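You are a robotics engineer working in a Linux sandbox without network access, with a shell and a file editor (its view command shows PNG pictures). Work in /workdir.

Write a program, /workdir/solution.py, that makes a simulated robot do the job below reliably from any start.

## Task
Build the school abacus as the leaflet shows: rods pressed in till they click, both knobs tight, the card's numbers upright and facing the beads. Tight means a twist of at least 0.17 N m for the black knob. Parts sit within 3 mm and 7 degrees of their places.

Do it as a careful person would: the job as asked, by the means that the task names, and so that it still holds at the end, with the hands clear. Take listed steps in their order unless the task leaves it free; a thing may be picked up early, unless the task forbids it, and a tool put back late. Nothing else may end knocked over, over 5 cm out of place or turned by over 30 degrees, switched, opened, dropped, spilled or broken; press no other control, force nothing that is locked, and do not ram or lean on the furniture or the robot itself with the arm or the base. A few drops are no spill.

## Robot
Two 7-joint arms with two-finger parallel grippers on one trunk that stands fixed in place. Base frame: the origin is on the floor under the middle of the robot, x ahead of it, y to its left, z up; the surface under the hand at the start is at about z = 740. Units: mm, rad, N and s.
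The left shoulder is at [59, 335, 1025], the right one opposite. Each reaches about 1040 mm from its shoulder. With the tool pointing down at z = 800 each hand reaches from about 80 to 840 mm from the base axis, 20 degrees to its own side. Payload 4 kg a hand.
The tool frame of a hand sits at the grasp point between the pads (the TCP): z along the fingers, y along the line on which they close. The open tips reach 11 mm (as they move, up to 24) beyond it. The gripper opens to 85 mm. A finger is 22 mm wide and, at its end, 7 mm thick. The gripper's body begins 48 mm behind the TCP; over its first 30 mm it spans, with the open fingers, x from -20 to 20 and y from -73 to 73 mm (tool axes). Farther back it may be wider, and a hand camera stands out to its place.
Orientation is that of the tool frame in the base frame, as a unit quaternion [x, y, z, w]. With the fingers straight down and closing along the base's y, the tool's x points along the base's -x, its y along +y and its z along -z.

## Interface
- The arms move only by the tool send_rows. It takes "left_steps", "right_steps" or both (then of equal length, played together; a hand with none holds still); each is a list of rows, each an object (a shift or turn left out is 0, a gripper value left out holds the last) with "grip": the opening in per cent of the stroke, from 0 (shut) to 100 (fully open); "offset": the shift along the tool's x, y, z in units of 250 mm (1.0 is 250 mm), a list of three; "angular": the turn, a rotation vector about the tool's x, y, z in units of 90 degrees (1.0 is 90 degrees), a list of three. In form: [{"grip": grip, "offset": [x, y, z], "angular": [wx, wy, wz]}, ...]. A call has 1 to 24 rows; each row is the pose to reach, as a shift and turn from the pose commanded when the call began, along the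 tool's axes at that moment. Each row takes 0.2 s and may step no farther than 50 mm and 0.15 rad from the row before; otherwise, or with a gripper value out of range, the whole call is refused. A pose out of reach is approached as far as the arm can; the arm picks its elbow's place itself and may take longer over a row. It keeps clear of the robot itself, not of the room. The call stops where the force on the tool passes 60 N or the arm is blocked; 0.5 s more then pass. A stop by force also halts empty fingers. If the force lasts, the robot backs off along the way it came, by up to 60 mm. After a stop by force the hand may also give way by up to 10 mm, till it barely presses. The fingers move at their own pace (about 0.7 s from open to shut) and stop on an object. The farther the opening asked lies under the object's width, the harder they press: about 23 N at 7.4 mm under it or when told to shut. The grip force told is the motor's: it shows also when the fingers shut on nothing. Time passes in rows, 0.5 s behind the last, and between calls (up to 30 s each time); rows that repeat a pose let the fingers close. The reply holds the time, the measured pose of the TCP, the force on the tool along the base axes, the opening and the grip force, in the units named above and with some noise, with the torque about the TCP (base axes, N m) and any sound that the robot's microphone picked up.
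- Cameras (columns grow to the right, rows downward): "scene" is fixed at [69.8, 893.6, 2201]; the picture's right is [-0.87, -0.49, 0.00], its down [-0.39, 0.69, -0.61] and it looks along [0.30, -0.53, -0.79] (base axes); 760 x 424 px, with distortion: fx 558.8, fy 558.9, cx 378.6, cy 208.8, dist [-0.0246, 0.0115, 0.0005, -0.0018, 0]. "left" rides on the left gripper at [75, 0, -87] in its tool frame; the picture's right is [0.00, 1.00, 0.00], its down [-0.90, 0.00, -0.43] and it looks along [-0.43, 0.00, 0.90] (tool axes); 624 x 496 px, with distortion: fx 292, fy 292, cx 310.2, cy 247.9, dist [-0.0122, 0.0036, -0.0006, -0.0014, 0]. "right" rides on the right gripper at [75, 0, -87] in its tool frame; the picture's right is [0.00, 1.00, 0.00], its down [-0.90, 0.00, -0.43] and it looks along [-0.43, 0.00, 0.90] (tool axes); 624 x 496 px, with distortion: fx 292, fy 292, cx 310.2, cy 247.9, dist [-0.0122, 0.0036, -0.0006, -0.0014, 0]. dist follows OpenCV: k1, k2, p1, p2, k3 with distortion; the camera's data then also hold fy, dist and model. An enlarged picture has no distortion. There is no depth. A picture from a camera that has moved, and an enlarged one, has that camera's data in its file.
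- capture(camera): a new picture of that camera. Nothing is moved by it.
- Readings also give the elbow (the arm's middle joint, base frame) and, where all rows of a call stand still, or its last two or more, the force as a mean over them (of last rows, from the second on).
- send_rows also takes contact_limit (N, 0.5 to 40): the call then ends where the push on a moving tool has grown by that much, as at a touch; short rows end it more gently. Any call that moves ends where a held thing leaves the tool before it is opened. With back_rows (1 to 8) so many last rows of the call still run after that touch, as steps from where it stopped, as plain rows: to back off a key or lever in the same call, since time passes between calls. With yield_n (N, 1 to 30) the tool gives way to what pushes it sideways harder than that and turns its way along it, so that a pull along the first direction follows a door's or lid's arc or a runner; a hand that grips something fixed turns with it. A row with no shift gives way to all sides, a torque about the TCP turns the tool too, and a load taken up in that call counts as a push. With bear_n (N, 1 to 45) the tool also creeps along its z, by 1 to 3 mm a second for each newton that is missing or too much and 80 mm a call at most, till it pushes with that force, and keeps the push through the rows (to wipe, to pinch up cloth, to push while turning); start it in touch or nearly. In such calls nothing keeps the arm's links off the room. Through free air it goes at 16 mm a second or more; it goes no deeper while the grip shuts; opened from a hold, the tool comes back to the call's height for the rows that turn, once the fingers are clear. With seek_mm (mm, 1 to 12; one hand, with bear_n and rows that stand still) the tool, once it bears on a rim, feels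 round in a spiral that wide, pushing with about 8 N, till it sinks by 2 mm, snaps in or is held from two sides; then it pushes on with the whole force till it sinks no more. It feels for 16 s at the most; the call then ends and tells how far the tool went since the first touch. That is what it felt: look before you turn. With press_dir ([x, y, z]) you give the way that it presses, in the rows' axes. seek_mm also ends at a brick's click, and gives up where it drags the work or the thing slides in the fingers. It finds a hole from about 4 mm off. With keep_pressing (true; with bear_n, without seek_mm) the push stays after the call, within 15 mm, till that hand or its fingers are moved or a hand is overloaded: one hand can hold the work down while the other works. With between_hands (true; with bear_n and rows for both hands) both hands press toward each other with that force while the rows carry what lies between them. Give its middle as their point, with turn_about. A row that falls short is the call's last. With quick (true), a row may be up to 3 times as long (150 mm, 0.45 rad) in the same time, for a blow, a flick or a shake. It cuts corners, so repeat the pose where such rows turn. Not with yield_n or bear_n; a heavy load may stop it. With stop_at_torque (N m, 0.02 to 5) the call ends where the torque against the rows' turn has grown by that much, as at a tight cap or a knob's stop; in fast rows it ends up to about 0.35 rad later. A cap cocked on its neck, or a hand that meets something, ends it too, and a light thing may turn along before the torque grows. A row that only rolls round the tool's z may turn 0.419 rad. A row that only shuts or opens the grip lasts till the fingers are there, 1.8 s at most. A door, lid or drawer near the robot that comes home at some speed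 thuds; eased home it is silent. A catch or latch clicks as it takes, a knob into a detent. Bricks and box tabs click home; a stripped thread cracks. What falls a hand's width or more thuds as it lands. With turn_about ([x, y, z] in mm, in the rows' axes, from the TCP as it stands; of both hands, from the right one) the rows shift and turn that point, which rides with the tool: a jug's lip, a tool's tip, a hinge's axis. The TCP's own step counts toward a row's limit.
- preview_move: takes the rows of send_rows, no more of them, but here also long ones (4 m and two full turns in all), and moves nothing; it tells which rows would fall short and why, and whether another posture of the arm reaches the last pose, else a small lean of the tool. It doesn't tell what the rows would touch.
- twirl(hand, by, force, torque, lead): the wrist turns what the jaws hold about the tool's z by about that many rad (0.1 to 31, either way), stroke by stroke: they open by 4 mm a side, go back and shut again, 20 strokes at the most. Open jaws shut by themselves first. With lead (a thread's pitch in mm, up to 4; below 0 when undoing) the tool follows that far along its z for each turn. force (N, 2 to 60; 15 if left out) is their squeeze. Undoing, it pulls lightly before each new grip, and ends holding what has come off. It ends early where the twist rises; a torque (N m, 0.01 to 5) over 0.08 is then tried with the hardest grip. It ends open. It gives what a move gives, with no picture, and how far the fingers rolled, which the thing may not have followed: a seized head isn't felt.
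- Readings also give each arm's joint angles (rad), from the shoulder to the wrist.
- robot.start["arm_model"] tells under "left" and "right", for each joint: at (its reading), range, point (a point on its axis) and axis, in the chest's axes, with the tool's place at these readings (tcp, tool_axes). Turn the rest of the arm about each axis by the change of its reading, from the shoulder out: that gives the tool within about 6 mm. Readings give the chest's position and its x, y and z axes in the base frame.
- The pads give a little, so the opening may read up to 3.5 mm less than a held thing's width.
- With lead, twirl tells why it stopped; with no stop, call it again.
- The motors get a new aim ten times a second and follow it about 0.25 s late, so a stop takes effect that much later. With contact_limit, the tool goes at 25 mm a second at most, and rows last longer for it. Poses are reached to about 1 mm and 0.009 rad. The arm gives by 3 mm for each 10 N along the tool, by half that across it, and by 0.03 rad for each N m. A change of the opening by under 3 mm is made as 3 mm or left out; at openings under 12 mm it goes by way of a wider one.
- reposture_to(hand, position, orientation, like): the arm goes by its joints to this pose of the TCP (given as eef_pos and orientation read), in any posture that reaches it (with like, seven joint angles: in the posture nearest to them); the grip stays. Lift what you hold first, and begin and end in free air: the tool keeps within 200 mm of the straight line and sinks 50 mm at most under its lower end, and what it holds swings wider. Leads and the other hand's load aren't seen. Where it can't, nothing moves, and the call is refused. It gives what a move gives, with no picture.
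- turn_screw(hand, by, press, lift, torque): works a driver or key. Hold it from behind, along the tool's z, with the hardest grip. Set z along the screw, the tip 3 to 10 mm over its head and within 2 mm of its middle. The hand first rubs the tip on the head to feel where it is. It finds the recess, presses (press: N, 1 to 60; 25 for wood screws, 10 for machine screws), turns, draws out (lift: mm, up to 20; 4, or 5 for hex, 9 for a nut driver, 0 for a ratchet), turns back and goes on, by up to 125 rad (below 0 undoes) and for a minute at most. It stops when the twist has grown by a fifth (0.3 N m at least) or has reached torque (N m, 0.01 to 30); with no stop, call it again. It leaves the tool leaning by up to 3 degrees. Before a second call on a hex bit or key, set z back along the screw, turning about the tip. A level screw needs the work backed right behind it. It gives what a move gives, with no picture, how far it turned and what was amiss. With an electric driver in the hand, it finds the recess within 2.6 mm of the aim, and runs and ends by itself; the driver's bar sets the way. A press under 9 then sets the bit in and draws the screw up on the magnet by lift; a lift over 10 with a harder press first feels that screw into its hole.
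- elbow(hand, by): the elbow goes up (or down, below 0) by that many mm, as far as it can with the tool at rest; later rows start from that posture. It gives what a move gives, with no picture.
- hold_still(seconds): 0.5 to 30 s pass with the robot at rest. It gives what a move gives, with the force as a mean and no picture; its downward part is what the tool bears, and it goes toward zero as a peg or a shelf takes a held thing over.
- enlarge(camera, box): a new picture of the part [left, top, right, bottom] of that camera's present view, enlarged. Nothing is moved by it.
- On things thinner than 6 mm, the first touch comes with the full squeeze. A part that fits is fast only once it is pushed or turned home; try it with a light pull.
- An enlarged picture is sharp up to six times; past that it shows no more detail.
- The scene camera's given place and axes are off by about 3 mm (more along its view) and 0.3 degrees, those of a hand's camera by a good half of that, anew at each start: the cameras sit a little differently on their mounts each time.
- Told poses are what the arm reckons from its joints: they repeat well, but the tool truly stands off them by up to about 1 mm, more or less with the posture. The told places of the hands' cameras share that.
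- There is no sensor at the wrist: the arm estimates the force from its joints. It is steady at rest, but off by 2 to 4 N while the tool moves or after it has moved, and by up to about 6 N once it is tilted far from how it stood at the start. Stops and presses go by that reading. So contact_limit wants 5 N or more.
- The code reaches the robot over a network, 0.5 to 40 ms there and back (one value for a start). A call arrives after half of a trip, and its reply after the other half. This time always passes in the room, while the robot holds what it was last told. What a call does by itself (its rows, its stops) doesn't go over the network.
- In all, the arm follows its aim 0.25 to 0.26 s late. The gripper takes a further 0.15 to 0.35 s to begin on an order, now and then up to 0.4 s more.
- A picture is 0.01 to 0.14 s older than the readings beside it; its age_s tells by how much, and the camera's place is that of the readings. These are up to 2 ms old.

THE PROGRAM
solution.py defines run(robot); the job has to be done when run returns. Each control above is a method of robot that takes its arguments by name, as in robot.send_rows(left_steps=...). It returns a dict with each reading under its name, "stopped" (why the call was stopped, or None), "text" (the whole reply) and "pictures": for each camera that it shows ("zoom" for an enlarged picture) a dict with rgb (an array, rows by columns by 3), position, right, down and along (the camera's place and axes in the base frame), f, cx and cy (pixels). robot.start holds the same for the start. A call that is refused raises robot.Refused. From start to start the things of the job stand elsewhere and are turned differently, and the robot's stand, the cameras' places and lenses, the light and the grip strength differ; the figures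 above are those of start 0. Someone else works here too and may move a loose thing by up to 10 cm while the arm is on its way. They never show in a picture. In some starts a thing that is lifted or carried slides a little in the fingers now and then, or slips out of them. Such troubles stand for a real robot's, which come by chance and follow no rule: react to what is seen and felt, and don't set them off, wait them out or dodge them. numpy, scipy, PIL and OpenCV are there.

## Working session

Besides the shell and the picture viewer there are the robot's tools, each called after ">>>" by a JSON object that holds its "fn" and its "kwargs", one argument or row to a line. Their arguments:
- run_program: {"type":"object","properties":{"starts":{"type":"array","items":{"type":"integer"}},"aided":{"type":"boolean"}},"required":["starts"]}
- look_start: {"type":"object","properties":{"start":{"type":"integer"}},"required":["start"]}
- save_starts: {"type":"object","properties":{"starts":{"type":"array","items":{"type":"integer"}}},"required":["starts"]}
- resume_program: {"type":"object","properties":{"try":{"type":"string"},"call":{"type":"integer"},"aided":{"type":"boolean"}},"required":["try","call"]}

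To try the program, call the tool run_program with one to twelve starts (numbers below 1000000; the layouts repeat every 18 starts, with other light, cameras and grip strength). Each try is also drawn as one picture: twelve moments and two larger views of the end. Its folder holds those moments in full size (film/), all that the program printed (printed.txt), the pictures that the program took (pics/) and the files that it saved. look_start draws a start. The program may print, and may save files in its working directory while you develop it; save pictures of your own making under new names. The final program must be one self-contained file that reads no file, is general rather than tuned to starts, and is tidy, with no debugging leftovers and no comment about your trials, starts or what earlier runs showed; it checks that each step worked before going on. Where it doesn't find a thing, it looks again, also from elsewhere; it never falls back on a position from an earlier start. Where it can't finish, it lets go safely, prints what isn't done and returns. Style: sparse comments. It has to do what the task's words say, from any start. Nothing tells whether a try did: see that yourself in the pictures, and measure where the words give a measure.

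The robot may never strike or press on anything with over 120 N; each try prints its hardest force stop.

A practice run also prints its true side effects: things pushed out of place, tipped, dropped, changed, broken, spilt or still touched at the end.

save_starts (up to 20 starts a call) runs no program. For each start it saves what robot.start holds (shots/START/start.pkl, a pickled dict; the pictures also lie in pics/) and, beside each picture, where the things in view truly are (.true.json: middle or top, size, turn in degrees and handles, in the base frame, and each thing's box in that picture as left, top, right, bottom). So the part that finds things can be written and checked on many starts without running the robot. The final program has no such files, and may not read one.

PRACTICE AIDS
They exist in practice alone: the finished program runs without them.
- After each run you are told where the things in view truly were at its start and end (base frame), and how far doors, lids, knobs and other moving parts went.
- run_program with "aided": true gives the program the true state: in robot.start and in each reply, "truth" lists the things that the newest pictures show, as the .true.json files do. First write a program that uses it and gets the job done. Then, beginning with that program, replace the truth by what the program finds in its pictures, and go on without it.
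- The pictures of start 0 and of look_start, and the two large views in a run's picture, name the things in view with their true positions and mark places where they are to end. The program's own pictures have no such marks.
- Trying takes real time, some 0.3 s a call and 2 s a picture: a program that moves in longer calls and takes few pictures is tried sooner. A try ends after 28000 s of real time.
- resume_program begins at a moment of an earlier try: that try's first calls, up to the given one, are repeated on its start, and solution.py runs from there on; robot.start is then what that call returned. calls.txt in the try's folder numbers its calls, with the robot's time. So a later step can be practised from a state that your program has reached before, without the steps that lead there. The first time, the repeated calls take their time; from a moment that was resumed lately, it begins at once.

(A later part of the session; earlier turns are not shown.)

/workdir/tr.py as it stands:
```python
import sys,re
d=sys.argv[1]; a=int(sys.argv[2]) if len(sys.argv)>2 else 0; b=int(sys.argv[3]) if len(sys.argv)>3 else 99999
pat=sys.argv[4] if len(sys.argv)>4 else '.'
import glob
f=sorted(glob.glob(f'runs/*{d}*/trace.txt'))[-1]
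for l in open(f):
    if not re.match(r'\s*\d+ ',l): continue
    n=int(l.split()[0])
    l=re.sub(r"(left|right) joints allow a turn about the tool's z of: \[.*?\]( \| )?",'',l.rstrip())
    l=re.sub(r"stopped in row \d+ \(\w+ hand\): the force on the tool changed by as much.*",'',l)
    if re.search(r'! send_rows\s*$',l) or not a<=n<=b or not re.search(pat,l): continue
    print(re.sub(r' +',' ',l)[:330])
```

```bash
cd /workdir; cat src/d_bench.py src/e_plan.py
```

```text
NEAR_SURVEY = [(-160, 200), (60, 200), (60, -200), (-160, -200)]
WIDE_SURVEY = [(-60, -380), (150, -300), (120, 0), (-200, 0), (150, 300), (-60, 400)]


class Bench:
    """What is known of the table, and how to move and look over it."""

    def __init__(self, robot):
        self.robot = robot
        self.left, self.right = self.arms = Arm(robot, "left"), Arm(robot, "right")
        self.kit = None
        self.loose, self.surveyed = [], False
        self.spare_rods = list(HOLDER_HOLES)
        self.rods = set()
        self.stacks = dict.fromkeys(COLUMNS, 0)
        self.rail_on, self.card = False, "at rest"
        self.knobs = set()
        self.parked = set()
        self.oriented = set()

    def relief(self, about=None, skip=None):
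        blocks = [(*TRAY, TRAY_W), ((-39, 55), (-142, 142), -10), ((-32, 48), (-135, 135), 0),
                  ((-102, -70), (-356, -185), 4), ((78, 102), (-341, -199), -10)]
        blocks += [((-104, -81), (v - 5, v + 5), -14) for v in (-48, 48)]
        discs = [(u, v, 3, -14) for u, v in PEGS]
        discs += [(0, v, radius, w) for v in POSTS for radius, w in ((10, POST_W), (6, STUD_W))]
        discs += [(HOLDER[0] + 1, HOLDER[1] + v, 6, 70) for v in self.spare_rods]
        discs += [(0, COLUMNS[colour], 5, ROD_W) for colour in self.rods]
        discs += [(0, COLUMNS[colour], 15, 14 * count) for colour, count in self.stacks.items() if count]
        discs += [(0, v, 13, STUD_W + 14) for v in self.knobs]
        blocks += [((-11, 11), (-132, 132), RAIL_W) if self.rail_on else ((-104, -81), (-133, 133), -4)]
        blocks += {"at rest": [((85, 104), (-368, -172), 104)], "in hand": [],
                   "fitted": [((22, 50), (-97, 97), 112)]}[self.card]
        for thing in self.loose:
            if skip is None or not alike(thing, skip, 14):
                u, v, w = self.kit.local(thing.p)
                discs.append((u, v, 15, w + 12) if thing.axis is not None else (u, v, 18, -2))
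        return Relief(self.kit, blocks, discs, 175 if about is None else max(175, self.kit.local(about)[0] + 20))

    def park(self, arm):
        if arm not in self.parked:
            self.route(arm, Pose(arm.shoulder + vec(320, arm.sign * 190, 25), -arm.sign * 60 * DEG, 0.0))
            self.parked.add(arm)

    def use(self, arm):
        """Clear the table of the other arm, and go by this arm's reckoning of the kit's place."""
        self.kit = arm.kit or self.kit
        self.park(self.right if arm is self.left else self.left)
        self.parked.discard(arm)

    def travel(self, arm, goal, **options):
        self.use(arm)
        self.route(arm, goal, **options)

    def route(self, arm, goal, load=None, gap=None, pace=45.0):
        if arm.joints[5] < 0:
            self.untangle(arm)
        if arm.move(*self.way(arm, goal, load, gap), gap=gap, pace=pace):
            return
        if arm.fell_short:
            self.untangle(arm)
            if arm.move(*self.way(arm, goal, load, gap), gap=gap, pace=pace):
                return
        arm.shunned += [goal] * arm.fell_short
        raise Trouble("the arm was stopped on its way")

    def untangle(self, arm):
        """Free an arm whose wrist has tipped over or run to its end."""
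        hub = arm.shoulder + 430 * heading(arm.bearing(arm.p))
        hub[2] = self.kit.origin[2] + 280
        arm.rise(np.clip(self.kit.origin[2] + 200 - arm.p[2], 0, None))
        arm.move(arm.aim._replace(p=hub))
        arm.reposture(hub)
        self.oriented.discard(arm)

    def way(self, arm, goal, load, gap):
        """Up, over whatever stands between, and down to the goal; nearer the shoulder if need be."""
        relief = self.relief(max(goal.p, arm.aim.p, key=lambda p: self.kit.local(p)[0]))
        skin = hand_points(*{round(arm.gap), round(gap or arm.gap)})
        skin = skin if load is None else np.concatenate([skin, load])
        hub = arm.shoulder + 450 * heading(arm.bearing((arm.aim.p + goal.p) / 2))

        def drawn_in(pose, by):
            way = (hub - pose.p) * (1, 1, 0)
            return shifted(pose, way * min(1, by / (np.linalg.norm(way) + 1e-6)))

        def safe_height(pose):
            lowest = (skin @ tool_axes(pose.yaw, pose.lean)[2]).min()
            return max(pose.p[2] - relief.room(pose, skin, 8) + 8, self.kit.origin[2] + 10 - lowest)

        for pull in (0, 70, 400):
            ends = [arm.aim, drawn_in(arm.aim, pull), drawn_in(goal, pull), goal] if pull else [arm.aim, goal]
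            stops = [arm.aim]
            for leg in zip(ends, ends[1:]):
                level = max(safe_height(pose) for pose in between(*leg, 12.0, 0.1))
                stops += [shifted(pose, max(0, level - pose.p[2]) * UP) for pose in leg]
            stops.append(goal)
            if all(arm.strain(pose, slack=True) < math.inf
                   for leg in zip(stops, stops[1:]) for pose in between(*leg, 30.0, 0.2)):
                break
        stops = [b for a, b in zip(stops, stops[1:])
                 if np.linalg.norm(b.p - a.p) + 100 * (abs(b.yaw - a.yaw) + abs(b.lean - a.lean)) > 0.5]
        return stops[:-1] + [goal]

    def viewpoint(self, arm, spots, relief, tilt=22 * DEG, unlike=(), yaws=None, near=170, sides=circle(12)):
        """A pose from which the spots show, seen from another side than in the poses given as unlike."""
        middle = spots.mean(axis=0)
        taken = [(pose.p + tool_axes(pose.yaw, pose.lean) @ arm.eye_at - middle)[:2] for pose in unlike]
        yaws = yaws or [arm.aim.yaw] + [arm.bearing(middle) + turn * DEG for turn in (-90, -45, 0, 45, 90)]
        options = []
        for distance, side, yaw, lean in product((near, near + 50, near + 110), sides, yaws, (0, 12, 25, 40)):
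            eye = middle + distance * (math.sin(tilt) * side + math.cos(tilt) * UP)
            pose = holding(eye, yaw, lean * DEG, arm.eye_at)
            cost = arm.strain(pose) + distance / 60 + abs(yaw - arm.aim.yaw) + np.linalg.norm(pose.p - arm.p) / 300
            cost += (lean / 40) ** 2 + sum(8 * max(0, unit(other) @ side[:2] + 0.45) for other in taken)
            if cost < math.inf and arm.pixels(spots, pose)[1]:
                options.append((cost, pose, eye))
        best, least = None, math.inf
        for cost, pose, eye in sorted(options, key=lambda option: option[0]):
            if cost < least and relief.room(pose, hand_points(round(arm.gap)), 8) > 12:
                cost += 20 * (1 - relief.sees(eye, spots))
                if cost < least:
                    best, least = pose, cost
        if best is None:
            raise Trouble("there is no place to look from")
        return best

    def look_at(self, arm, spots, frame=None, skip=None, **options):
        pose = self.viewpoint(arm, spots, self.relief(spots.mean(axis=0), skip), **options)
        self.travel(arm, pose)
        return arm.look(spots if frame is None else frame)

    def search(self, arm, spots, find, what, **options):
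        """What find makes of a picture of the spots; where it finds nothing, the hand looks from elsewhere."""
        poses = []
        for _ in range(3):
            found = find(self.look_at(arm, spots, unlike=poses, **options))
            if found is not None:
                return found
            poses.append(arm.aim)
            options = {**options, "near": 230}
        raise Trouble(f"{what} is not to be seen")

    def labels(self, margin=0):
        return self.kit.at([(LABEL_U + du, v + dv, 1) for v in COLUMNS.values()
                            for du in (-6 - margin, 4 + margin) for dv in (-13 - margin, 13 + margin)])

    def nearer(self, p):
        return min(self.arms, key=lambda arm: np.linalg.norm(p - arm.shoulder))

    def look_for_kit(self):
        for y, arm in product((None, 0, 200), self.arms):
            if y is not None:
                arm.move(Pose(vec(440, arm.sign * (200 + y), 1060), arm.aim.yaw, 0.0))
            self.kit = find_kit(arm.look())
            if self.kit is not None:
                return
        raise Trouble("the abacus's base is not to be seen")

    def calibrate(self, arm):
        views, poses = [], []
        for turn in (125, 60, 0, -80):
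            yaws = [arm.bearing(self.kit.origin) - arm.sign * (turn + more) * DEG for more in (0, -15, 15, -30, 30)]
            views.append(self.look_at(arm, self.labels(), self.labels(10), yaws=yaws, unlike=poses[-1:],
                                      near=190, tilt=16 * DEG))
            poses.append(arm.aim)
            if len(views) == 1:
                self.kit = find_kit(views[0]) or self.kit
        fit = fit_eye(views, self.kit)
        if fit is None:
            raise Trouble("the base's labels are not to be seen")
        arm.eye_turn, arm.eye_shift, arm.kit = fit
        self.kit = arm.kit
        self.oriented.add(arm)

    def orient(self, arm):
        """Find the base anew, for it has play in its frame."""
        def find(view):
            found = find_labels(view, self.kit)
            return row_place(found, self.kit.yaw) if len(found) >= 3 else None

        self.use(arm)
        row = self.search(arm, self.labels(), find, "the base", frame=self.labels(8), near=190, tilt=18 * DEG)
        self.kit = arm.kit = Kit(row.at(-LABEL_U, 0, -LABEL_W), row.yaw)
        self.oriented.add(arm)

    def survey(self, u, v):
        """Note the loose things that show from high over that place."""
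        eye = self.kit.at(u, v, 350)
        arm = self.nearer(eye)
        pose = holding(eye, self.kit.yaw, 25 * DEG, arm.eye_at)
        while arm.strain(pose) == math.inf and pose.p[0] > 300:
            pose = shifted(pose, -20 * heading(arm.bearing(pose.p)))
        self.travel(arm, pose)
        view, relief = arm.look(), self.relief()
        for thing in spot_things(view, self.kit):
            if self.is_loose(thing, view.eye, relief) and not any(alike(thing, other, 22) for other in self.loose):
                self.loose.append(thing)

    def is_loose(self, thing, eye, relief):
        """False for labels, threaded beads, the card's print and the like."""
        if thing.kind == "knob":
            return bool(relief.sees(eye, thing.p[None] + 30 * UP))
        v = COLUMNS[thing.kind]
        fixed = [(LABEL_U, v + side, 0) for side in (-8, 8)] + [(0, v, 14 * k + 7) for k in range(self.stacks[thing.kind])]
        return np.linalg.norm(np.cross(self.kit.at(fixed) - eye, unit(thing.p - eye)), axis=1).min() > 14

    def survey_table(self):
        if not self.surveyed:
            self.loose = []
            for u, v in NEAR_SURVEY:
                self.survey(u, v)
            self.surveyed = True

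    def known(self, kind):
        """The loose things of a kind; where none is known, the table is searched anew."""
        self.survey_table()
        for place in NEAR_SURVEY + WIDE_SURVEY:
            if not any(thing.kind == kind for thing in self.loose):
                self.survey(*place)
        things = [thing for thing in self.loose if thing.kind == kind]
        if not things:
            raise Trouble(f"no {kind} part is to be seen")
        return things

    def forget(self, thing):
        self.loose = [other for other in self.loose if not alike(thing, other, 14)]

    def inspect(self, arm, thing):
        """Look at a thing from close by; None if it is not there."""
        views, poses = [], []
        count, tilt = (3, 30 * DEG) if thing.kind == "knob" else (2, 22 * DEG)
        while len(views) < count:
            views.append(self.look_at(arm, thing.p + 16 * circle(8) + 6 * UP, thing.p + 36 * circle(8),
                                      skip=thing, unlike=poses, tilt=tilt))
            poses.append(arm.aim)
        self.forget(thing)
        seen = fit_thing(thing.kind, views, thing.p, self.relief(thing.p))
        if seen is not None:
            self.forget(seen)
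            self.loose.append(seen)
        return seen


# hold: where the part lies in the tool's frame; gap: the opening with which the fingers come.
Grasp = namedtuple("Grasp", "cost arm pose hold gap width")
# above: the pose at which the part meets the rim of its seat; sink: how far the hand goes down from there.
Plan = namedtuple("Plan", "cost grasp above sink")
LEANS = [angle * DEG for angle in (0, 10, -10, 20, -20, 30, 40, -28, -35, 50)]
# The tilts (degrees) at which a part rests, from how far off it falls there, and what work is then left.
RESTS = {KNOB: ((0, 28, 0), (90, 18, 7), (180, 28, 14)), BEAD: ((0, 54, 0), (90, 8, 7), (180, 54, 0))}
# How far a long part may slide down in the fingers before it leaves them.
SLIDE = 40.0


def cheapest(options):
    return min((option for option in options if option and option.cost < math.inf),
               key=lambda option: option.cost, default=None)


class Planner(Bench):
    """Chooses the arm and the hand's poses."""

    def all_yaws(self):
        return self.kit.yaw + np.arange(-225, 226, 15) * DEG

    def grasp(self, arm, thing, relief, lean, yaws, centred=False):
        """The best way to take a bead or knob at this lean, by its rim or by its faces."""
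        best = Grasp(math.inf, arm, None, None, None, None)
        for yaw in yaws:
            skew = abs(thing.axis @ heading(yaw + 90 * DEG))
            if 0.45 < skew < 0.95:
                continue
            width = round(2 * extent(thing.kind, skew))
            tip = tip_reach(width)
            effort = arm.effort(holding(thing.p, yaw, lean, vec(0, 0, tip - 6.5)), 80) + 4 * min(skew, 1 - skew)
            for across, margin in product([0] if centred else [0, -3, 3, -6, 6], (5, 3, 1)):
                cost, gap = effort + abs(across) / 4 + (5 - margin) ** 2 / 6, width + 5 + margin
                if cost < best.cost:
                    pose = holding(thing.p, yaw, lean, vec(across, 0, tip - 6.5))
                    pose = shifted(pose, max(0, 0.7 - relief.room(pose, hand_points(width, gap), margin)) * UP)
                    hold = (thing.p - pose.p) @ tool_axes(yaw, lean)
                    cost += (hold[2] - tip + 6.5) / 1.5
                    if cost < best.cost and tip - hold[2] > 0.3 and abs(hold[0]) < 7.5:
                        best = Grasp(cost, arm, pose, hold, gap, width)
        return best

    def plan_bead(self, thing):
        """From where a bead lies flat straight on to its rod."""
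        relief, ahead = self.relief(thing.p, thing), self.relief()
        tip = self.kit.at(0, COLUMNS[thing.kind], ROD_W + 7)
        drop = ROD_W + 7 - 14 * self.stacks[thing.kind] - 8.5
        plans = []
        for arm, lean in product(self.arms, LEANS[:7]):
            if plans and cheapest(plans).cost < abs(lean) / (20 * DEG):
                continue
            grasp = self.grasp(arm, thing, relief, lean, self.all_yaws())
            for yaw in self.all_yaws() if grasp.pose else ():
                above = holding(tip, yaw, lean, grasp.hold)
                cost = grasp.cost + arm.effort(above, 20) + abs(lean) / (20 * DEG) + abs(yaw - grasp.pose.yaw) / 8
                if cost < math.inf:
                    sink = min(drop, ahead.room(above, hand_points(28, 36), 3) - 3)
                    if sink > 30:
                        plans.append(Plan(cost + (drop - sink) / 20 + 0.5 * (arm in self.parked), grasp, above, sink))
        return cheapest(plans)

    def plan_knob(self, thing, v):
        """From where a knob stands upright straight on to the post at v."""
        relief, plans = self.relief(thing.p, thing), []
        for arm in self.arms:
            grasp = self.grasp(arm, thing, relief, 0.0, self.all_yaws(), centred=True)
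            if grasp.pose:
                top = self.kit.at(0, v, STUD_W + 9)
                above = holding(top, arm.bearing(top) + arm.sign * 20 * DEG, 0.0, grasp.hold)
                plans.append(Plan(grasp.cost + 2 * arm.effort(above, 13), grasp, above, 3.5))
        return cheapest(plans)

    def plan_relay(self, thing, onward):
        """To a free place on the tray, turned so that it lies flat there, or at least nearer to that."""
        relief, options = self.relief(thing.p, thing), []
        near = (vec(0, 12, -12, 24, -24, 36, -36)[:, None] * DEG + math.tau * vec(-1, 0, 1)).ravel()
        ways = [self.all_yaws()] if abs(thing.axis[2]) > LEVEL else [
            wrap(math.atan2(thing.axis[1], thing.axis[0]) + quarter * 90 * DEG) + near for quarter in range(4)]
        for arm, lean, yaws in product(self.arms, LEANS, ways):
            grasp = self.grasp(arm, thing, relief, lean, yaws)
            for down, (rest, basin, work) in product(LEANS if grasp.pose else (), RESTS[shape_of(thing.kind)]):
                axis = tool_axes(0, down) @ (thing.axis @ tool_axes(grasp.pose.yaw, lean))
                topple = (math.acos(np.clip(axis[2], -1, 1)) / DEG - rest) / basin
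                if abs(topple) < 1:
                    cost = grasp.cost + 4 * topple ** 2 + work + (abs(lean) + abs(down)) / (50 * DEG)
                    options.append((cost, grasp, down, axis, rest if work else 0))
        plans = []
        for cost, *option in sorted(options, key=lambda option: option[0])[:40]:
            if not plans or cost < cheapest(plans).cost - 1:
                plan = self.free_place(thing, *option, onward)
                plans += [plan._replace(cost=plan.cost + cost)] if plan else []
        return cheapest(plans)

    def free_place(self, thing, grasp, lean, axis, rest, onward):
        """Where to let go of a held thing at this lean, at which it has that axis while the hand faces along x."""
        arm, relief = grasp.arm, self.relief(None, thing)
        spots = self.kit.at([(u, v, TRAY_W) for u in range(-100, 101, 10) for v in range(-350, 351, 10)])
        spots = spots[relief.height(spots, 32) < spots[:, 2] + 1]
        _, first = np.unique(np.round(self.kit.local(spots) / 40), axis=0, return_index=True)
        skin = hand_points(grasp.width, 42)
        options = []
        for spot, yaw in product(spots[first], self.all_yaws()[::2]):
            pose = holding(spot + (extent(thing.kind, axis[2]) + 1) * UP, yaw, lean, grasp.hold)
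            cost = arm.effort(pose, 80) + np.linalg.norm(spot - self.kit.origin) / 300 + abs(yaw - grasp.pose.yaw) / 8
            options.append((cost, spot, pose))
        barred = set()
        for cost, spot, pose in sorted(options, key=lambda option: option[0]):
            lack = max(0, 0.7 - relief.room(pose, skin, 8)) if cost < math.inf and tuple(spot) not in barred else 99
            if lack < 5:
                facing = wrap(pose.yaw + math.atan2(axis[1], axis[0]))
                after = Thing(thing.kind, spot + extent(thing.kind, math.cos(rest * DEG)) * UP,
                              heading(facing) if rest == 90 else UP)
                if rest != 90 and not onward(after):
                    barred.add(tuple(spot))
                elif rest != 90 or any(self.grasp(other, after, relief, 30 * DEG, facing + vec(-math.pi, math.pi)).cost < 4
                                       for other in self.arms):
                    return Plan(cost + lack / 3, grasp, shifted(pose, (lack + 20) * UP), 20)
        return None

    def plan_carry(self, source, rim, sink, depth, gap, width, turns=False):
        """For a part that is gripped across the kit's u at source, and set in from rim; turns: it is round."""
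        relief, hold, plans = self.relief(), vec(0, 0, depth), []
        for arm, side, lean in product(self.arms, (90 * DEG, -90 * DEG), LEANS[:7]):
            pose = holding(source.origin, source.yaw + side, lean, hold)
            cramped = relief.room(pose, hand_points(gap), 3) < 0
            grasp = Grasp(arm.effort(pose, 30 + SLIDE) + abs(lean) / (15 * DEG) + 8 * cramped, arm, pose, hold, gap, width)
            for yaw in self.all_yaws() if turns else [rim.yaw + side]:
                above = holding(rim.origin, yaw, lean, hold)
                cost = grasp.cost + arm.effort(above, 15 + SLIDE) + abs(yaw - pose.yaw) / 8
                if cost < math.inf and relief.room(above, hand_points(width + 11), 2) > sink + 2:
                    plans.append(Plan(cost, grasp, above, sink))
        if not plans:
            raise Trouble("neither arm reaches it")
        return cheapest(plans)

    def plan_touch(self, p):
        """To come down on a point with the shut fingers."""
        hold = vec(0, 3.5, tip_reach(0))
        poses = [(arm, holding(p, arm.bearing(p) - arm.sign * 30 * DEG, lean, hold))
                 for arm in self.arms for lean in (0, 10 * DEG)]
        return cheapest(Plan(arm.effort(pose, 20) + 10 * pose.lean + 0.5 * (arm in self.parked),
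                             Grasp(0, arm, pose, hold, 0, 0), pose, 0) for arm, pose in poses)
```

```bash
cd /workdir; cat src/f_job.py
```

```text
# load: points on the part, in the tool's frame; home: where it came from, and socket: how deep it stood in there.
Held = namedtuple("Held", "grasp load home socket")


def spiral(pitch, reach, stretch=1.0):
    """Offsets on a honeycomb, the nearest first; stretch favours the first axis."""
    points = pitch * np.array([(a + b / 2, b * 0.866) for a in range(-9, 10) for b in range(-9, 10)])
    far = np.linalg.norm(points / (stretch, 1), axis=1)
    return points[np.argsort(far, kind="stable")][:np.count_nonzero(far <= reach)]


def grips(arm, width):
    return max(0.7, width - 4.5) < arm.gap < width + 1.5


class Hands(Planner):
    """Taking, carrying and setting in."""

    def __init__(self, robot):
        super().__init__(robot)
        self.held = None

    def attempt(self, what, step, *args):
        for _ in range(6):
            try:
                return step(*args)
            except (Trouble, self.robot.Refused) as trouble:
                print(f"{what}: {trouble}")
                self.put_back()
                self.oriented.clear()
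                self.surveyed = False
        raise Trouble(f"{what} did not come off")

    def ready(self, plan_of):
        """Have the arm that is to do the work find the base."""
        arm = plan_of().grasp.arm
        self.use(arm)
        if arm not in self.oriented:
            self.orient(arm)
        return arm

    def take(self, grasp, outline, lift, socket=0.0):
        """Grip a part from the pose over it and lift it; outline: points on the part."""
        arm = grasp.arm
        if not arm.move(grasp.pose, pace=6, contact_limit=6) and arm.lower(grasp.pose.p[2]) > grasp.pose.p[2] + 2.5:
            arm.shunned.append(grasp.pose)
            arm.rise(lift)
            raise Trouble("something is in the fingers' way")
        arm.grip(0)
        if not grips(arm, grasp.width):
            arm.shunned += [grasp.pose] * (arm.gap > 0.7)
            arm.grip(grasp.gap)
            arm.rise(lift)
            raise Missed("the grip missed")
        self.held, arm.heard = Held(grasp, (outline - arm.aim.p) @ arm.aim_axes, arm.aim, socket), ""
        arm.rise(lift, pace=10)
        self.check_grip()

    def check_grip(self):
        grasp = self.held.grasp
        if grasp.arm.gap < 0.7:
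            raise Dropped("the part has slipped out of the fingers")
        if not grips(grasp.arm, grasp.width):
            self.held = self.held._replace(grasp=grasp._replace(width=grasp.arm.gap + 1))
            raise Trouble("the part has turned in the fingers")

    def carry(self, goal, slide=0.0):
        """To slide over the goal, leaving that much room under the part on the way."""
        arm, load = self.held.grasp.arm, self.held.load
        load = np.concatenate([load, load - slide * arm.aim_axes[2]])
        try:
            self.travel(arm, shifted(goal, slide * UP), load=load, pace=35.0)
        finally:
            self.check_grip()

    def feel_in(self, rim, depth, offsets):
        """Lower the held part into its seat; where it lands on the rim, lift it and try next to that place."""
        arm = self.held.grasp.arm
        start, axes, enough = arm.aim, tool_axes(arm.aim.yaw, 0.0)[:, :2], max(depth - 3, depth / 2)

        def sinks_in(offset):
            arm.move(start._replace(p=start.p + axes @ offset + (arm.aim.p[2] - start.p[2]) * UP))
            level = arm.lower(rim - depth - 3)
            self.check_grip()
            return level < rim - enough or "snap" in arm.heard

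        if sinks_in(offsets[0]):
            return
        # The part may have slid in the fingers, so the rim's height is felt for beside the seat.
        first = arm.p[2]
        arm.rise(depth + 3)
        if sinks_in((0, 6)):
            return
        rim = arm.p[2]
        for offset in offsets[0 if first < rim - enough else 1:]:
            arm.rise(3 + max(0, rim - arm.p[2]))
            if sinks_in(offset):
                return
        raise Trouble("the part does not go in")

    def set_in(self, plan, offsets, slide=0.0, gap=None):
        """Carry the held part to its seat and leave it there; False if it fell from the fingers before that."""
        try:
            self.carry(shifted(plan.above, 12 * UP), slide)
            self.feel_in(plan.above.p[2], plan.sink, offsets)
        except Dropped as trouble:
            print(trouble)
            self.release(plan.grasp.gap)
            self.surveyed = False
            return False
        self.release(plan.grasp.width + 11)
        return True

    def release(self, gap):
        arm, self.held = self.held.grasp.arm, None
        arm.grip(gap)

    def put_back(self):
        """Return what the hand still holds to where it came from, or else set it down where the hand is."""
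        if self.held is None:
            return
        grasp, _, home, socket = self.held
        try:
            self.check_grip()
            self.carry(shifted(home, (socket + 15) * UP), SLIDE if socket else 0.0)
            if socket:
                self.feel_in(home.p[2] + socket, socket, spiral(1.5, 5.0))
            else:
                grasp.arm.lower(home.p[2])
        except (Trouble, self.robot.Refused):
            if grasp.arm.gap > 0.7:
                grasp.arm.lower(home.p[2] - socket)
        self.release(grasp.gap)
        grasp.arm.rise(30)

    def feel_height(self, p):
        """How far over the point p the shut fingers come down on something."""
        arm = self.ready(lambda: self.plan_touch(p))
        touch = self.plan_touch(p)
        self.travel(touch.grasp.arm, shifted(touch.above, 22 * UP), gap=0)
        arm = touch.grasp.arm
        arm.lower(touch.above.p[2] + 7)
        height = arm.lower(touch.above.p[2] - 6, pace=1.2) - touch.above.p[2]
        arm.rise(20)
        return height

    def pick(self, thing, grasp):
        """Take a bead or knob, if it still lies where it was seen."""
        arm = grasp.arm
        self.travel(arm, shifted(grasp.pose, 35 * UP), gap=grasp.gap)
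        seen, score = track(arm.look(thing.p + 26 * circle(8)), thing)
        if score < 0.15 or np.linalg.norm(seen - thing.p) > 4:
            raise Trouble("the part is no longer where it was")
        self.take(grasp, thing.p + box_points(*[(-14, 14)] * 3, 7), 25)
        self.forget(thing)

    def fetch(self, kind, direct):
        """Take up a bead or knob so that it can go straight to its place; the plan for that."""
        def outlook(thing):
            floor = min(self.relief(thing.p, thing).height(thing.p), self.kit.origin[2] + TRAY_W)
            plan = direct(Thing(kind, vec(*thing.p[:2], floor + extent(kind, 1.0)), UP))
            return (plan.cost, plan.grasp.arm, thing) if plan else (50, self.nearer(thing.p), thing)

        thing = None
        for _ in range(10):
            _, arm, thing = min(map(outlook, [thing] if thing else self.known(kind)), key=lambda option: option[0])
            thing = self.inspect(arm, thing)
            if thing is None:
                continue
            neighbours = [other for other in self.loose[:-1] if np.linalg.norm(other.p - thing.p) < 65]
            plan = direct(thing) if thing.axis[2] > LEVEL else None
            if plan is None:
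                neighbours = [other if other.axis is not None else self.inspect(arm, other) for other in neighbours]
                plan = direct(thing) if thing.axis[2] > LEVEL else None
            if plan is not None:
                self.ready(lambda: plan)
                plan = direct(thing) or plan
                self.pick(thing, plan.grasp)
                return plan
            thing = self.relay(thing, direct) or self.clear_away(neighbours)
        raise Trouble("no such part could be taken")

    def clear_away(self, things):
        if not any(thing and self.relay(thing, lambda after: True) for thing in things):
            raise Trouble("there is no room to take the part")

    def relay(self, thing, onward):
        """Lay a thing down at a better place; None if there is no way to."""
        plan = self.plan_relay(thing, onward)
        if plan is None:
            return None
        arm = plan.grasp.arm
        self.pick(thing, plan.grasp)
        self.carry(plan.above)
        arm.lower(plan.above.p[2] - plan.sink, pace=4)
        self.check_grip()
        self.loose.append(Thing(thing.kind, arm.p + arm.axes @ plan.grasp.hold, None))
        self.release(42)
        arm.rise(25, pace=10)
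        return self.loose[-1]


class Job(Hands):
    """The steps of the leaflet."""

    def __init__(self, robot):
        super().__init__(robot)
        self.holder = None
        self.clicked = set()
        self.last_plan = None

    def set_up(self):
        self.look_for_kit()
        for arm in (self.right, self.left):
            self.calibrate(arm)
        self.survey_table()

    def stand_rod(self, colour):
        if colour in self.rods:
            return
        if not self.spare_rods:
            raise Trouble("no rod is left in the holder")
        hole = self.spare_rods[-1]

        def plan_of():
            holder = self.holder or Kit(self.kit.at(HOLDER), self.kit.yaw)
            return self.plan_carry(Kit(holder.at(0.7, hole, 32), holder.yaw),
                                   Kit(self.kit.at(0, COLUMNS[colour], 58), self.kit.yaw), 13, 0, 26, 6, turns=True)

        arm = self.ready(plan_of)
        if self.holder is None:
            spots = self.kit.at(box_points((-22, 22), (-92, 92), (1, 2), 200) + HOLDER)
            self.holder = self.search(arm, spots, lambda view: find_holder(view, self.kit), "the rods' holder",
                                      near=220, tilt=2 * DEG)
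        plan = plan_of()
        arm = plan.grasp.arm
        self.travel(arm, shifted(plan.grasp.pose, 65 * UP), gap=plan.grasp.gap)
        try:
            self.take(plan.grasp, self.holder.at(box_points((-4, 4), (hole - 4, hole + 4), (-26, 66), 8)), 34, 26)
        except Missed:
            self.spare_rods.remove(hole)
            raise
        if not self.set_in(plan, spiral(1.1, 2.3, 1.5), SLIDE) and not self.feels_rod(plan):
            raise Trouble("the rod is not in its hole")
        self.spare_rods.remove(hole)
        self.rods.add(colour)
        if "snap" in arm.heard:
            self.clicked.add(colour)
        arm.rise(65)
        self.oriented.clear()

    def feels_rod(self, plan):
        """Whether a rod stands in the hole for which it was meant."""
        arm = plan.grasp.arm
        self.travel(arm, shifted(plan.above, 50 * UP), gap=plan.grasp.gap)
        arm.lower(plan.above.p[2] + 10, pace=4)
        arm.grip(0)
        there = grips(arm, plan.grasp.width)
        arm.grip(plan.grasp.gap)
        return there

    def press_rod(self, colour):
        if colour in self.clicked:
            return
        self.ready(lambda: self.plan_touch(self.kit.at(0, COLUMNS[colour], ROD_W)))
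        _, grasp, touch, _ = self.plan_touch(self.kit.at(0, COLUMNS[colour], ROD_W))
        arm, above = grasp.arm, shifted(touch, 7 * UP)
        self.travel(arm, above, gap=0)
        arm.heard = ""
        for force in (20, 40):
            arm.move(shifted(touch, -(4 + 0.75 * force) * UP), pace=2.5, contact_limit=force)
            arm.move(above)
            if "snap" in arm.heard:
                self.clicked.add(colour)
                return
        raise Trouble("the rod has not clicked")

    def count(self, colour, arm):
        spots = np.concatenate([self.kit.at(0, COLUMNS[colour], 14 * k) + 22 * circle(8) for k in (1, BEADS[colour])])
        sides = [heading(self.kit.yaw + turn * DEG) for turn in (0, 30, -30, 180, 150, 210)]
        view = self.look_at(arm, spots, near=160, tilt=36 * DEG, sides=sides)
        self.stacks[colour] = count_beads(view, self.kit, colour)

    def thread_bead(self, colour, count):
        if not self.surveyed:
            self.count(colour, self.nearer(self.kit.at(0, COLUMNS[colour], 0)))
        if self.stacks[colour] >= count:
            return
        plan = self.fetch(colour, self.plan_bead)
        arm = plan.grasp.arm
        self.carry(shifted(plan.above, 13 * UP))
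        self.feel_in(plan.above.p[2], 14, spiral(2.0, 3.0, 1.5))
        arm.lower(plan.above.p[2] - plan.sink, pace=4)
        self.release(36)
        self.stacks[colour] += 1
        arm.move(shifted(plan.above, 10 * UP), pace=25)
        self.count(colour, arm)
        if self.stacks[colour] < count:
            raise Trouble("the bead is not on its rod")

    def fit_rail(self):
        if not self.rail_on:
            self.set_rail_on()
        height = self.feel_height(self.kit.at(0, 0, RAIL_W))
        self.rail_on = height > -4
        if abs(height) > 2.5:
            raise Trouble("the rail does not lie on its posts")

    def set_rail_on(self):
        def plan_of():
            return self.plan_carry(Kit(rail.at(0, 0, -5), rail.yaw),
                                   Kit(self.kit.at(0, 0, STUD_W + 5), self.kit.yaw), 20, 14, 40, 22)

        rail = Kit(self.kit.at(RAIL_REST), self.kit.yaw)
        self.oriented.clear()
        arm = self.ready(plan_of)
        spots = rail.at(box_points((-16, 16), (-134, 134), (1, 2), 300))
        rail = self.search(arm, spots, lambda view: find_rail(view, rail), "the rail", near=200, tilt=8 * DEG)
        plan = plan_of()
        self.travel(plan.grasp.arm, shifted(plan.grasp.pose, 30 * UP), gap=plan.grasp.gap)
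        self.take(plan.grasp, rail.at(box_points((-11, 11), (-132, 132), (-10, 0), 8)), 20)
        self.set_in(plan, spiral(1.5, 3.0, 1.3), 15)
        self.rail_on = True
        plan.grasp.arm.rise(30)

    def screw_knob(self, v):
        if v not in self.knobs:
            self.oriented.clear()
            plan = self.fetch("knob", lambda thing: self.plan_knob(thing, v))
            self.carry(shifted(plan.above, 12 * UP))
            # The stud enters so little that the rim's height always has to be felt.
            self.feel_in(plan.above.p[2] - 4, plan.sink, spiral(1.2, 2.6, 1.3))
            self.last_plan, self.held = plan._replace(above=plan.grasp.arm.aim), None
            self.knobs.add(v)
        self.tighten(self.last_plan)
        height = self.feel_height(self.kit.at(0, v, KNOB_W))
        if height < -4:
            self.knobs.remove(v)
        if abs(height) > 2.5:
            raise Trouble("the knob is not down on the rail")

    def tighten(self, plan):
        arm, pose = plan.grasp.arm, plan.above
        if np.linalg.norm(arm.aim.p - pose.p) > 1:
            self.travel(arm, shifted(pose, 30 * UP), gap=40)
            arm.move(pose, pace=4, contact_limit=6)
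            arm.twirl(-6)
        for _ in range(7):
            tight = arm.twirl(31, force=15, torque=0.27)
            if tight or arm.gap < 20:
                break
            arm.move(Pose(vec(*pose.p[:2], max(arm.aim.p[2], pose.p[2] - 7)), arm.aim.yaw, 0.0))
        there = arm.gap > 20
        arm.rise(30, gap=45)
        if there and not tight:
            raise Trouble("the knob does not come tight")

    def look_at_card(self, arm, foot):
        """The middle of the card's row of numbers; foot is about the middle of its lower edge."""
        near = Kit(foot + FIELDS_W * UP, self.kit.yaw)
        spots = near.at(box_points((-18, -16), (-100, 100), (-18, 18), 300))
        return self.search(arm, spots, lambda view: find_card(view, near), "the card", near=170, tilt=25 * DEG,
                           sides=[-heading(near.yaw)]).origin

    def plan_card(self, fields):
        source = Kit(vec(*fields[:2], self.kit.origin[2] + TRAY_W + 107), self.kit.yaw)
        return self.plan_carry(source, Kit(self.kit.at(SLOT_U, 0, 107), self.kit.yaw), -SLOT_W, 0, 26, 3)

    def insert_card(self):
        if self.card != "fitted":
            self.set_card_in()
        for _ in range(5):
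            self.steady_card(self.last_plan)
            try:
                u, v, w = self.kit.local(self.look_at_card(self.last_plan.grasp.arm, self.kit.at(SLOT_U, 0, SLOT_W)))
            except Trouble:
                self.card = "at rest"
                raise
            if abs(v) > 3 or abs(w - FIELDS_W - SLOT_W) > 3:
                raise Trouble("the card is not down in its slot")
            if abs(u + 1.5 - SLOT_U) < 4:
                break

    def set_card_in(self):
        self.oriented.clear()
        arm = self.ready(lambda: self.plan_card(self.kit.at(CARD_REST)))
        u, v, _ = self.kit.local(self.look_at_card(arm, self.kit.at(CARD_REST)))
        # The card leans in its stand, and comes upright in the grip.
        middle = self.kit.at((u + 1.5 + CARD_REST[0]) / 2, v, TRAY_W)
        self.last_plan = plan = self.plan_card(middle)
        self.travel(plan.grasp.arm, shifted(plan.grasp.pose, 60 * UP), gap=plan.grasp.gap)
        self.take(plan.grasp, Kit(middle, self.kit.yaw).at(box_points((-3, 3), (-95, 95), (0, 125), 8)), 24, 16)
        self.card = "in hand"
        try:
            self.set_in(plan, spiral(1.2, 3.0), SLIDE)
            self.card = "fitted"
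        finally:
            self.card = "at rest" if self.card == "in hand" else self.card

    def steady_card(self, plan):
        """The card has play in its slot: bring it upright between the fingers without gripping it."""
        arm, pose = plan.grasp.arm, shifted(plan.above, 10 * UP)
        if np.linalg.norm((arm.p - pose.p)[:2]) > 5:
            self.travel(arm, shifted(pose, 35 * UP), gap=38)
        arm.move(pose, pace=8)
        arm.grip(5.5)
        arm.rise(0, dwell=6)
        arm.rise(30, pace=4)


def run(robot):
    job = Job(robot)
    steps = [("finding the kit", job.set_up)]
    steps += [(f"standing the {colour} column's rod", job.stand_rod, colour) for colour in COLUMNS]
    steps += [(f"pressing in the {colour} column's rod", job.press_rod, colour) for colour in reversed(COLUMNS)]
    steps += [(f"threading {colour} bead {k + 1}", job.thread_bead, colour, k + 1)
              for colour, count in BEADS.items() for k in range(count)]
    steps += [("fitting the top rail", job.fit_rail)]
    steps += [(f"tightening the {side} knob", job.screw_knob, v) for side, v in zip(("right", "left"), POSTS)]
    steps += [("standing the card in its slot", job.insert_card)]
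    try:
        while steps:
            job.attempt(*steps[0])
            steps.pop(0)
    except (Trouble, robot.Refused):
        print("Not done: " + "; ".join(step[0] for step in steps))
    for arm in job.arms if job.kit else ():
        try:
            job.park(arm)
        except (Trouble, robot.Refused):
            print(f"The {arm.side} hand is not back at rest")
```

```bash
cd /workdir; for s in 32 36 46; do echo "=== $s"; python3 tr.py 020_start$s 0 999 "feel_height|find_card|count_beads|twirl|WRIST|untangle|XX|!" | cut -c1-250; done
```

```text
=== 32
 83 179 ! send_rows heard: snap | 
 89 194 ! send_rows heard: snap | 
 92 199 ! send_rows heard: snap | 
 95 204 ! send_rows heard: snap | 
 113 236 count_beads pic113 -> 1
 132 267 feel_height = -0.78
 138 280 WRIST right [-0.82 0.69 -0.68 2.34 -0.11 0.12 1.44] (-247.4 -401.1 20.3)
 158 374 ! twirl fingers rolled: 15.184 | strokes: 6
 160 434 ! twirl fingers rolled: 12.566 | strokes: 5
 162 507 ! twirl fingers rolled: 10.35 | strokes: 7 | stopped: the twist at the wrist rose to the torque asked for
 168 518 feel_height = 0.16
 172 522 find_card pic172 -> K(98.1 -269.8 91.2) -0.10
 187 555 find_card pic187 -> K(33.2 0.2 99.7) -0.09
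=== 36
 86 186 ! send_rows heard: snap | 
 89 191 ! send_rows heard: snap | 
 92 196 ! send_rows heard: snap | 
 95 201 ! send_rows heard: snap | 
 116 248 count_beads pic116 -> 1
 136 286 feel_height = 0.30
 161 331 WRIST right [-1.57 0.7 -0.77 2.43 -0.92 -0.13 1.92] (-221.7 -492.6 22.2)
 162 331 untangle r
 184 435 ! twirl fingers rolled: 15.708 | strokes: 6
 186 495 ! twirl fingers rolled: 12.566 | strokes: 5
 188 557 ! twirl fingers rolled: 9.006 | strokes: 6 | stopped: the twist at the wrist rose to the torque asked for
 195 573 feel_height = -0.10
 199 577 find_card pic199 -> K(97.7 -269.7 90.4) 0.13
 223 622 find_card pic223 -> K(33.7 0.0 99.3) -0.01
=== 46
 57 126 ! send_rows right hand out of reach, approached as far as the arm can: row 12 (row 12: joint 1 at its end (1 is at the shoulder); short by 9.0 mm and 0.0 rad) | 
 57 126 untangle r
 90 206 ! send_rows heard: snap | 
 93 211 ! send_rows heard: snap | 
 99 225 ! send_rows heard: snap | 
 102 231 ! send_rows heard: snap | 
 120 264 count_beads pic120 -> 1
 139 298 feel_height = -0.17
 165 404 ! twirl fingers rolled: 15.533 | strokes: 6
 167 477 ! twirl fingers rolled: 15.708 | strokes: 6
 169 528 ! twirl fingers rolled: 6.51 | strokes: 5 | stopped: the twist at the wrist rose to the torque asked for
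 175 539 feel_height = 0.43
 179 543 find_card pic179 -> K(97.6 -269.3 90.4) -0.02
 194 576 find_card pic194 -> K(33.3 0.5 99.3) -0.06
```

```bash
cd /workdir; python3 tr.py 020_start41 0 999 | cut -c1-260; cat runs/020_start41/printed.txt; ls runs/020_start41 runs/020_start41/film
```

```text
 0 0 attempt finding the kit .
 10 14 calibrate = right [ 0.2 -0.6 -3.2] [551.33 139.24 774.12] 0.01
 19 32 calibrate = left [ 1. -2.1 -3. ] [552.19 140.11 773.98] -0.01
 19 32 survey -160 200
 21 34 survey 60 200
 23 36 survey 60 -200
 26 43 survey -160 -200
 28 45 survey_table = red(110.9 82.8 -20.1) red(-77.1 188.9 -20.1) yellow(-5.1 182.9 -20.1) yellow(15.0 398.9 -20.1) green(93.0 368.9 -20.1) green(92.9 212.9 -20.1) green(-153.1 176.9 -20.1) blue(-163.1 64.9 -20.1) blue(-37.0 392.9 -20.1) red(156.9 308.8 -20.1
 28 45 attempt standing the red column's rod . red
 31 54 find_holder pic31 -> K(-86.3 -270.1 4.0) -0.01
 32 58 take G[l c0.0 (-85.6 -200.1 36.0) y-90 l0 hold[0. 0. 0.] gap26] . 34 26
 34 62 grip = 0 -> 5.9 at (-86.0 -200.4 35.5) F[ 0. -0.9 0.3]
 35 64 carry (0.0 72.0 70.0) y-90 l0 40.00
 36 68 feel_in 831.98 13 .
 39 76 lower = (0.0 71.6 44.5) z818.5 (asked 816.0) F[-0.1 -0.5 5.4] gap5.9
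 39 76 feel_in = (0.0 71.6 44.5)
 40 78 grip = 17 -> 16.8 at (-0.1 71.8 41.5) F[ 0.3 -0.6 0.6]
 41 78 attempt standing the yellow column's rod . yellow
 43 81 orient = left [552.1 140.34 773.98] 0.05
 44 84 take G[l c0.0 (-85.8 -246.9 36.0) y-90 l0 hold[0. 0. 0.] gap26] . 34 26
 46 89 grip = 0 -> 5.9 at (-86.3 -246.9 35.7) F[ 0.1 -2.1 1.8]
 47 90 carry (-0.0 24.0 70.0) y-90 l0 40.00
 48 94 feel_in 831.98 13 .
 51 103 lower = (0.9 23.9 44.6) z818.6 (asked 816.0) F[-0.4 0.1 7.7] gap5.9
 51 103 feel_in = (0.9 23.9 44.6)
 52 104 grip = 17 -> 16.8 at (0.8 23.9 44.7) F[ 0.6 -0.5 1.8]
 53 105 attempt standing the green column's rod . green
 55 108 orient = left [552.29 139.94 773.98] 0.05
 56 111 take G[l c0.0 (-86.0 -293.2 36.0) y-90 l0 hold[0. 0. 0.] gap26] . 34 26
 58 116 grip = 0 -> 5.9 at (-85.9 -293.5 35.8) F[ 0.2 -0.8 1.3]
 59 117 carry (0.0 -24.0 70.0) y-90 l0 40.00
 60 121 feel_in 831.98 13 .
 63 130 lower = (0.1 -23.6 45.0) z819.0 (asked 816.0) F[0.3 0.1 6.6] gap5.9
 63 130 feel_in = (0.1 -23.6 45.0)
 64 131 grip = 17 -> 16.8 at (-0.0 -23.7 45.0) F[ 1.4 -0.8 1.2]
 65 132 attempt standing the blue column's rod . blue
 67 142 ! send_rows right hand out of reach, approached as far as the arm can: row 12 (row 12: joint 1 at its end (1 is at the shoulder); short by 12.0 mm and 0.0 rad) | 
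 67 142 untangle r
 72 153 orient = right [551.69 138.49 774.12] 0.00
 73 157 take G[r c0.0 (-85.2 -338.5 35.9) y90 l0 hold[0. 0. 0.] gap26] . 34 26
 75 162 grip = 0 -> 5.9 at (-86.3 -337.5 35.7) F[-3.1 1.4 0.1]
 76 163 carry (0.0 -72.0 70.0) y90 l0 40.00
 77 166 ! send_rows heard: thud | stopped in row 11 (right hand): the held thing left the tool; the commanded pose is now the measured one
 77 166 XX carry Dropped('the part has slipped out of the fingers')
 78 167 grip = 26 -> 26.1 at (-28.5 -160.3 195.8) F[-1.4 0.1 -0.3]
 80 171 lower = (0.2 -72.2 67.3) z841.4 (asked 842.1) F[-1.1 2.1 0.5] gap26.1
 81 172 grip = 0 -> 0.0 at (0.2 -72.2 67.6) F[-0.5 1.5 0.7]
 82 174 grip = 26 -> 26.1 at (0.2 -72.2 67.6) F[-0.5 1.4 0.7]
 82 174 put_back
 84 177 orient = right [552.36 139.51 774.12] 0.02
 85 181 take G[r c0.0 (-86.0 -339.5 35.9) y90 l0 hold[0. 0. 0.] gap26] . 34 26
 87 185 grip = 0 -> 0.0 at (-87.0 -338.9 36.0) F[-0.5 -1.3 0. ]
 88 186 grip = 26 -> 26.1 at (-87.0 -338.9 36.0) F[-0.5 -1.3 -0.1]
 89 187 XX take Missed('the grip missed')
 89 187 put_back
 89 187 put_back
 89 187 put_back
 89 187 put_back
 89 187 put_back
 89 187 XX attempt Trouble("standing the blue column's rod did not come off")
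the part has slipped out of the fingers
standing the blue column's rod: the rod is not in its hole
standing the blue column's rod: the grip missed
standing the blue column's rod: no rod is left in the holder
standing the blue column's rod: no rod is left in the holder
standing the blue column's rod: no rod is left in the holder
standing the blue column's rod: no rod is left in the holder
Not done: standing the blue column's rod; pressing in the blue column's rod; pressing in the green column's rod; pressing in the yellow column's rod; pressing in the red column's rod; threading red bead 1; fitting the top rail; tightening the right knob; tightening the left knob; standing the card in its slot
real 350 sim 190.5 calls 90
runs/020_start41:
calls.txt
film
film.png
joints.pkl
log.pkl
pics
printed.txt
solution.py
trace.txt

runs/020_start41/film:
00_0s.png
01_12s.png
02_34s.png
03_45s.png
04_61s.png
05_81s.png
06_94s.png
07_111s.png
08_130s.png
09_150s.png
10_181s.png
11_190s.png
```

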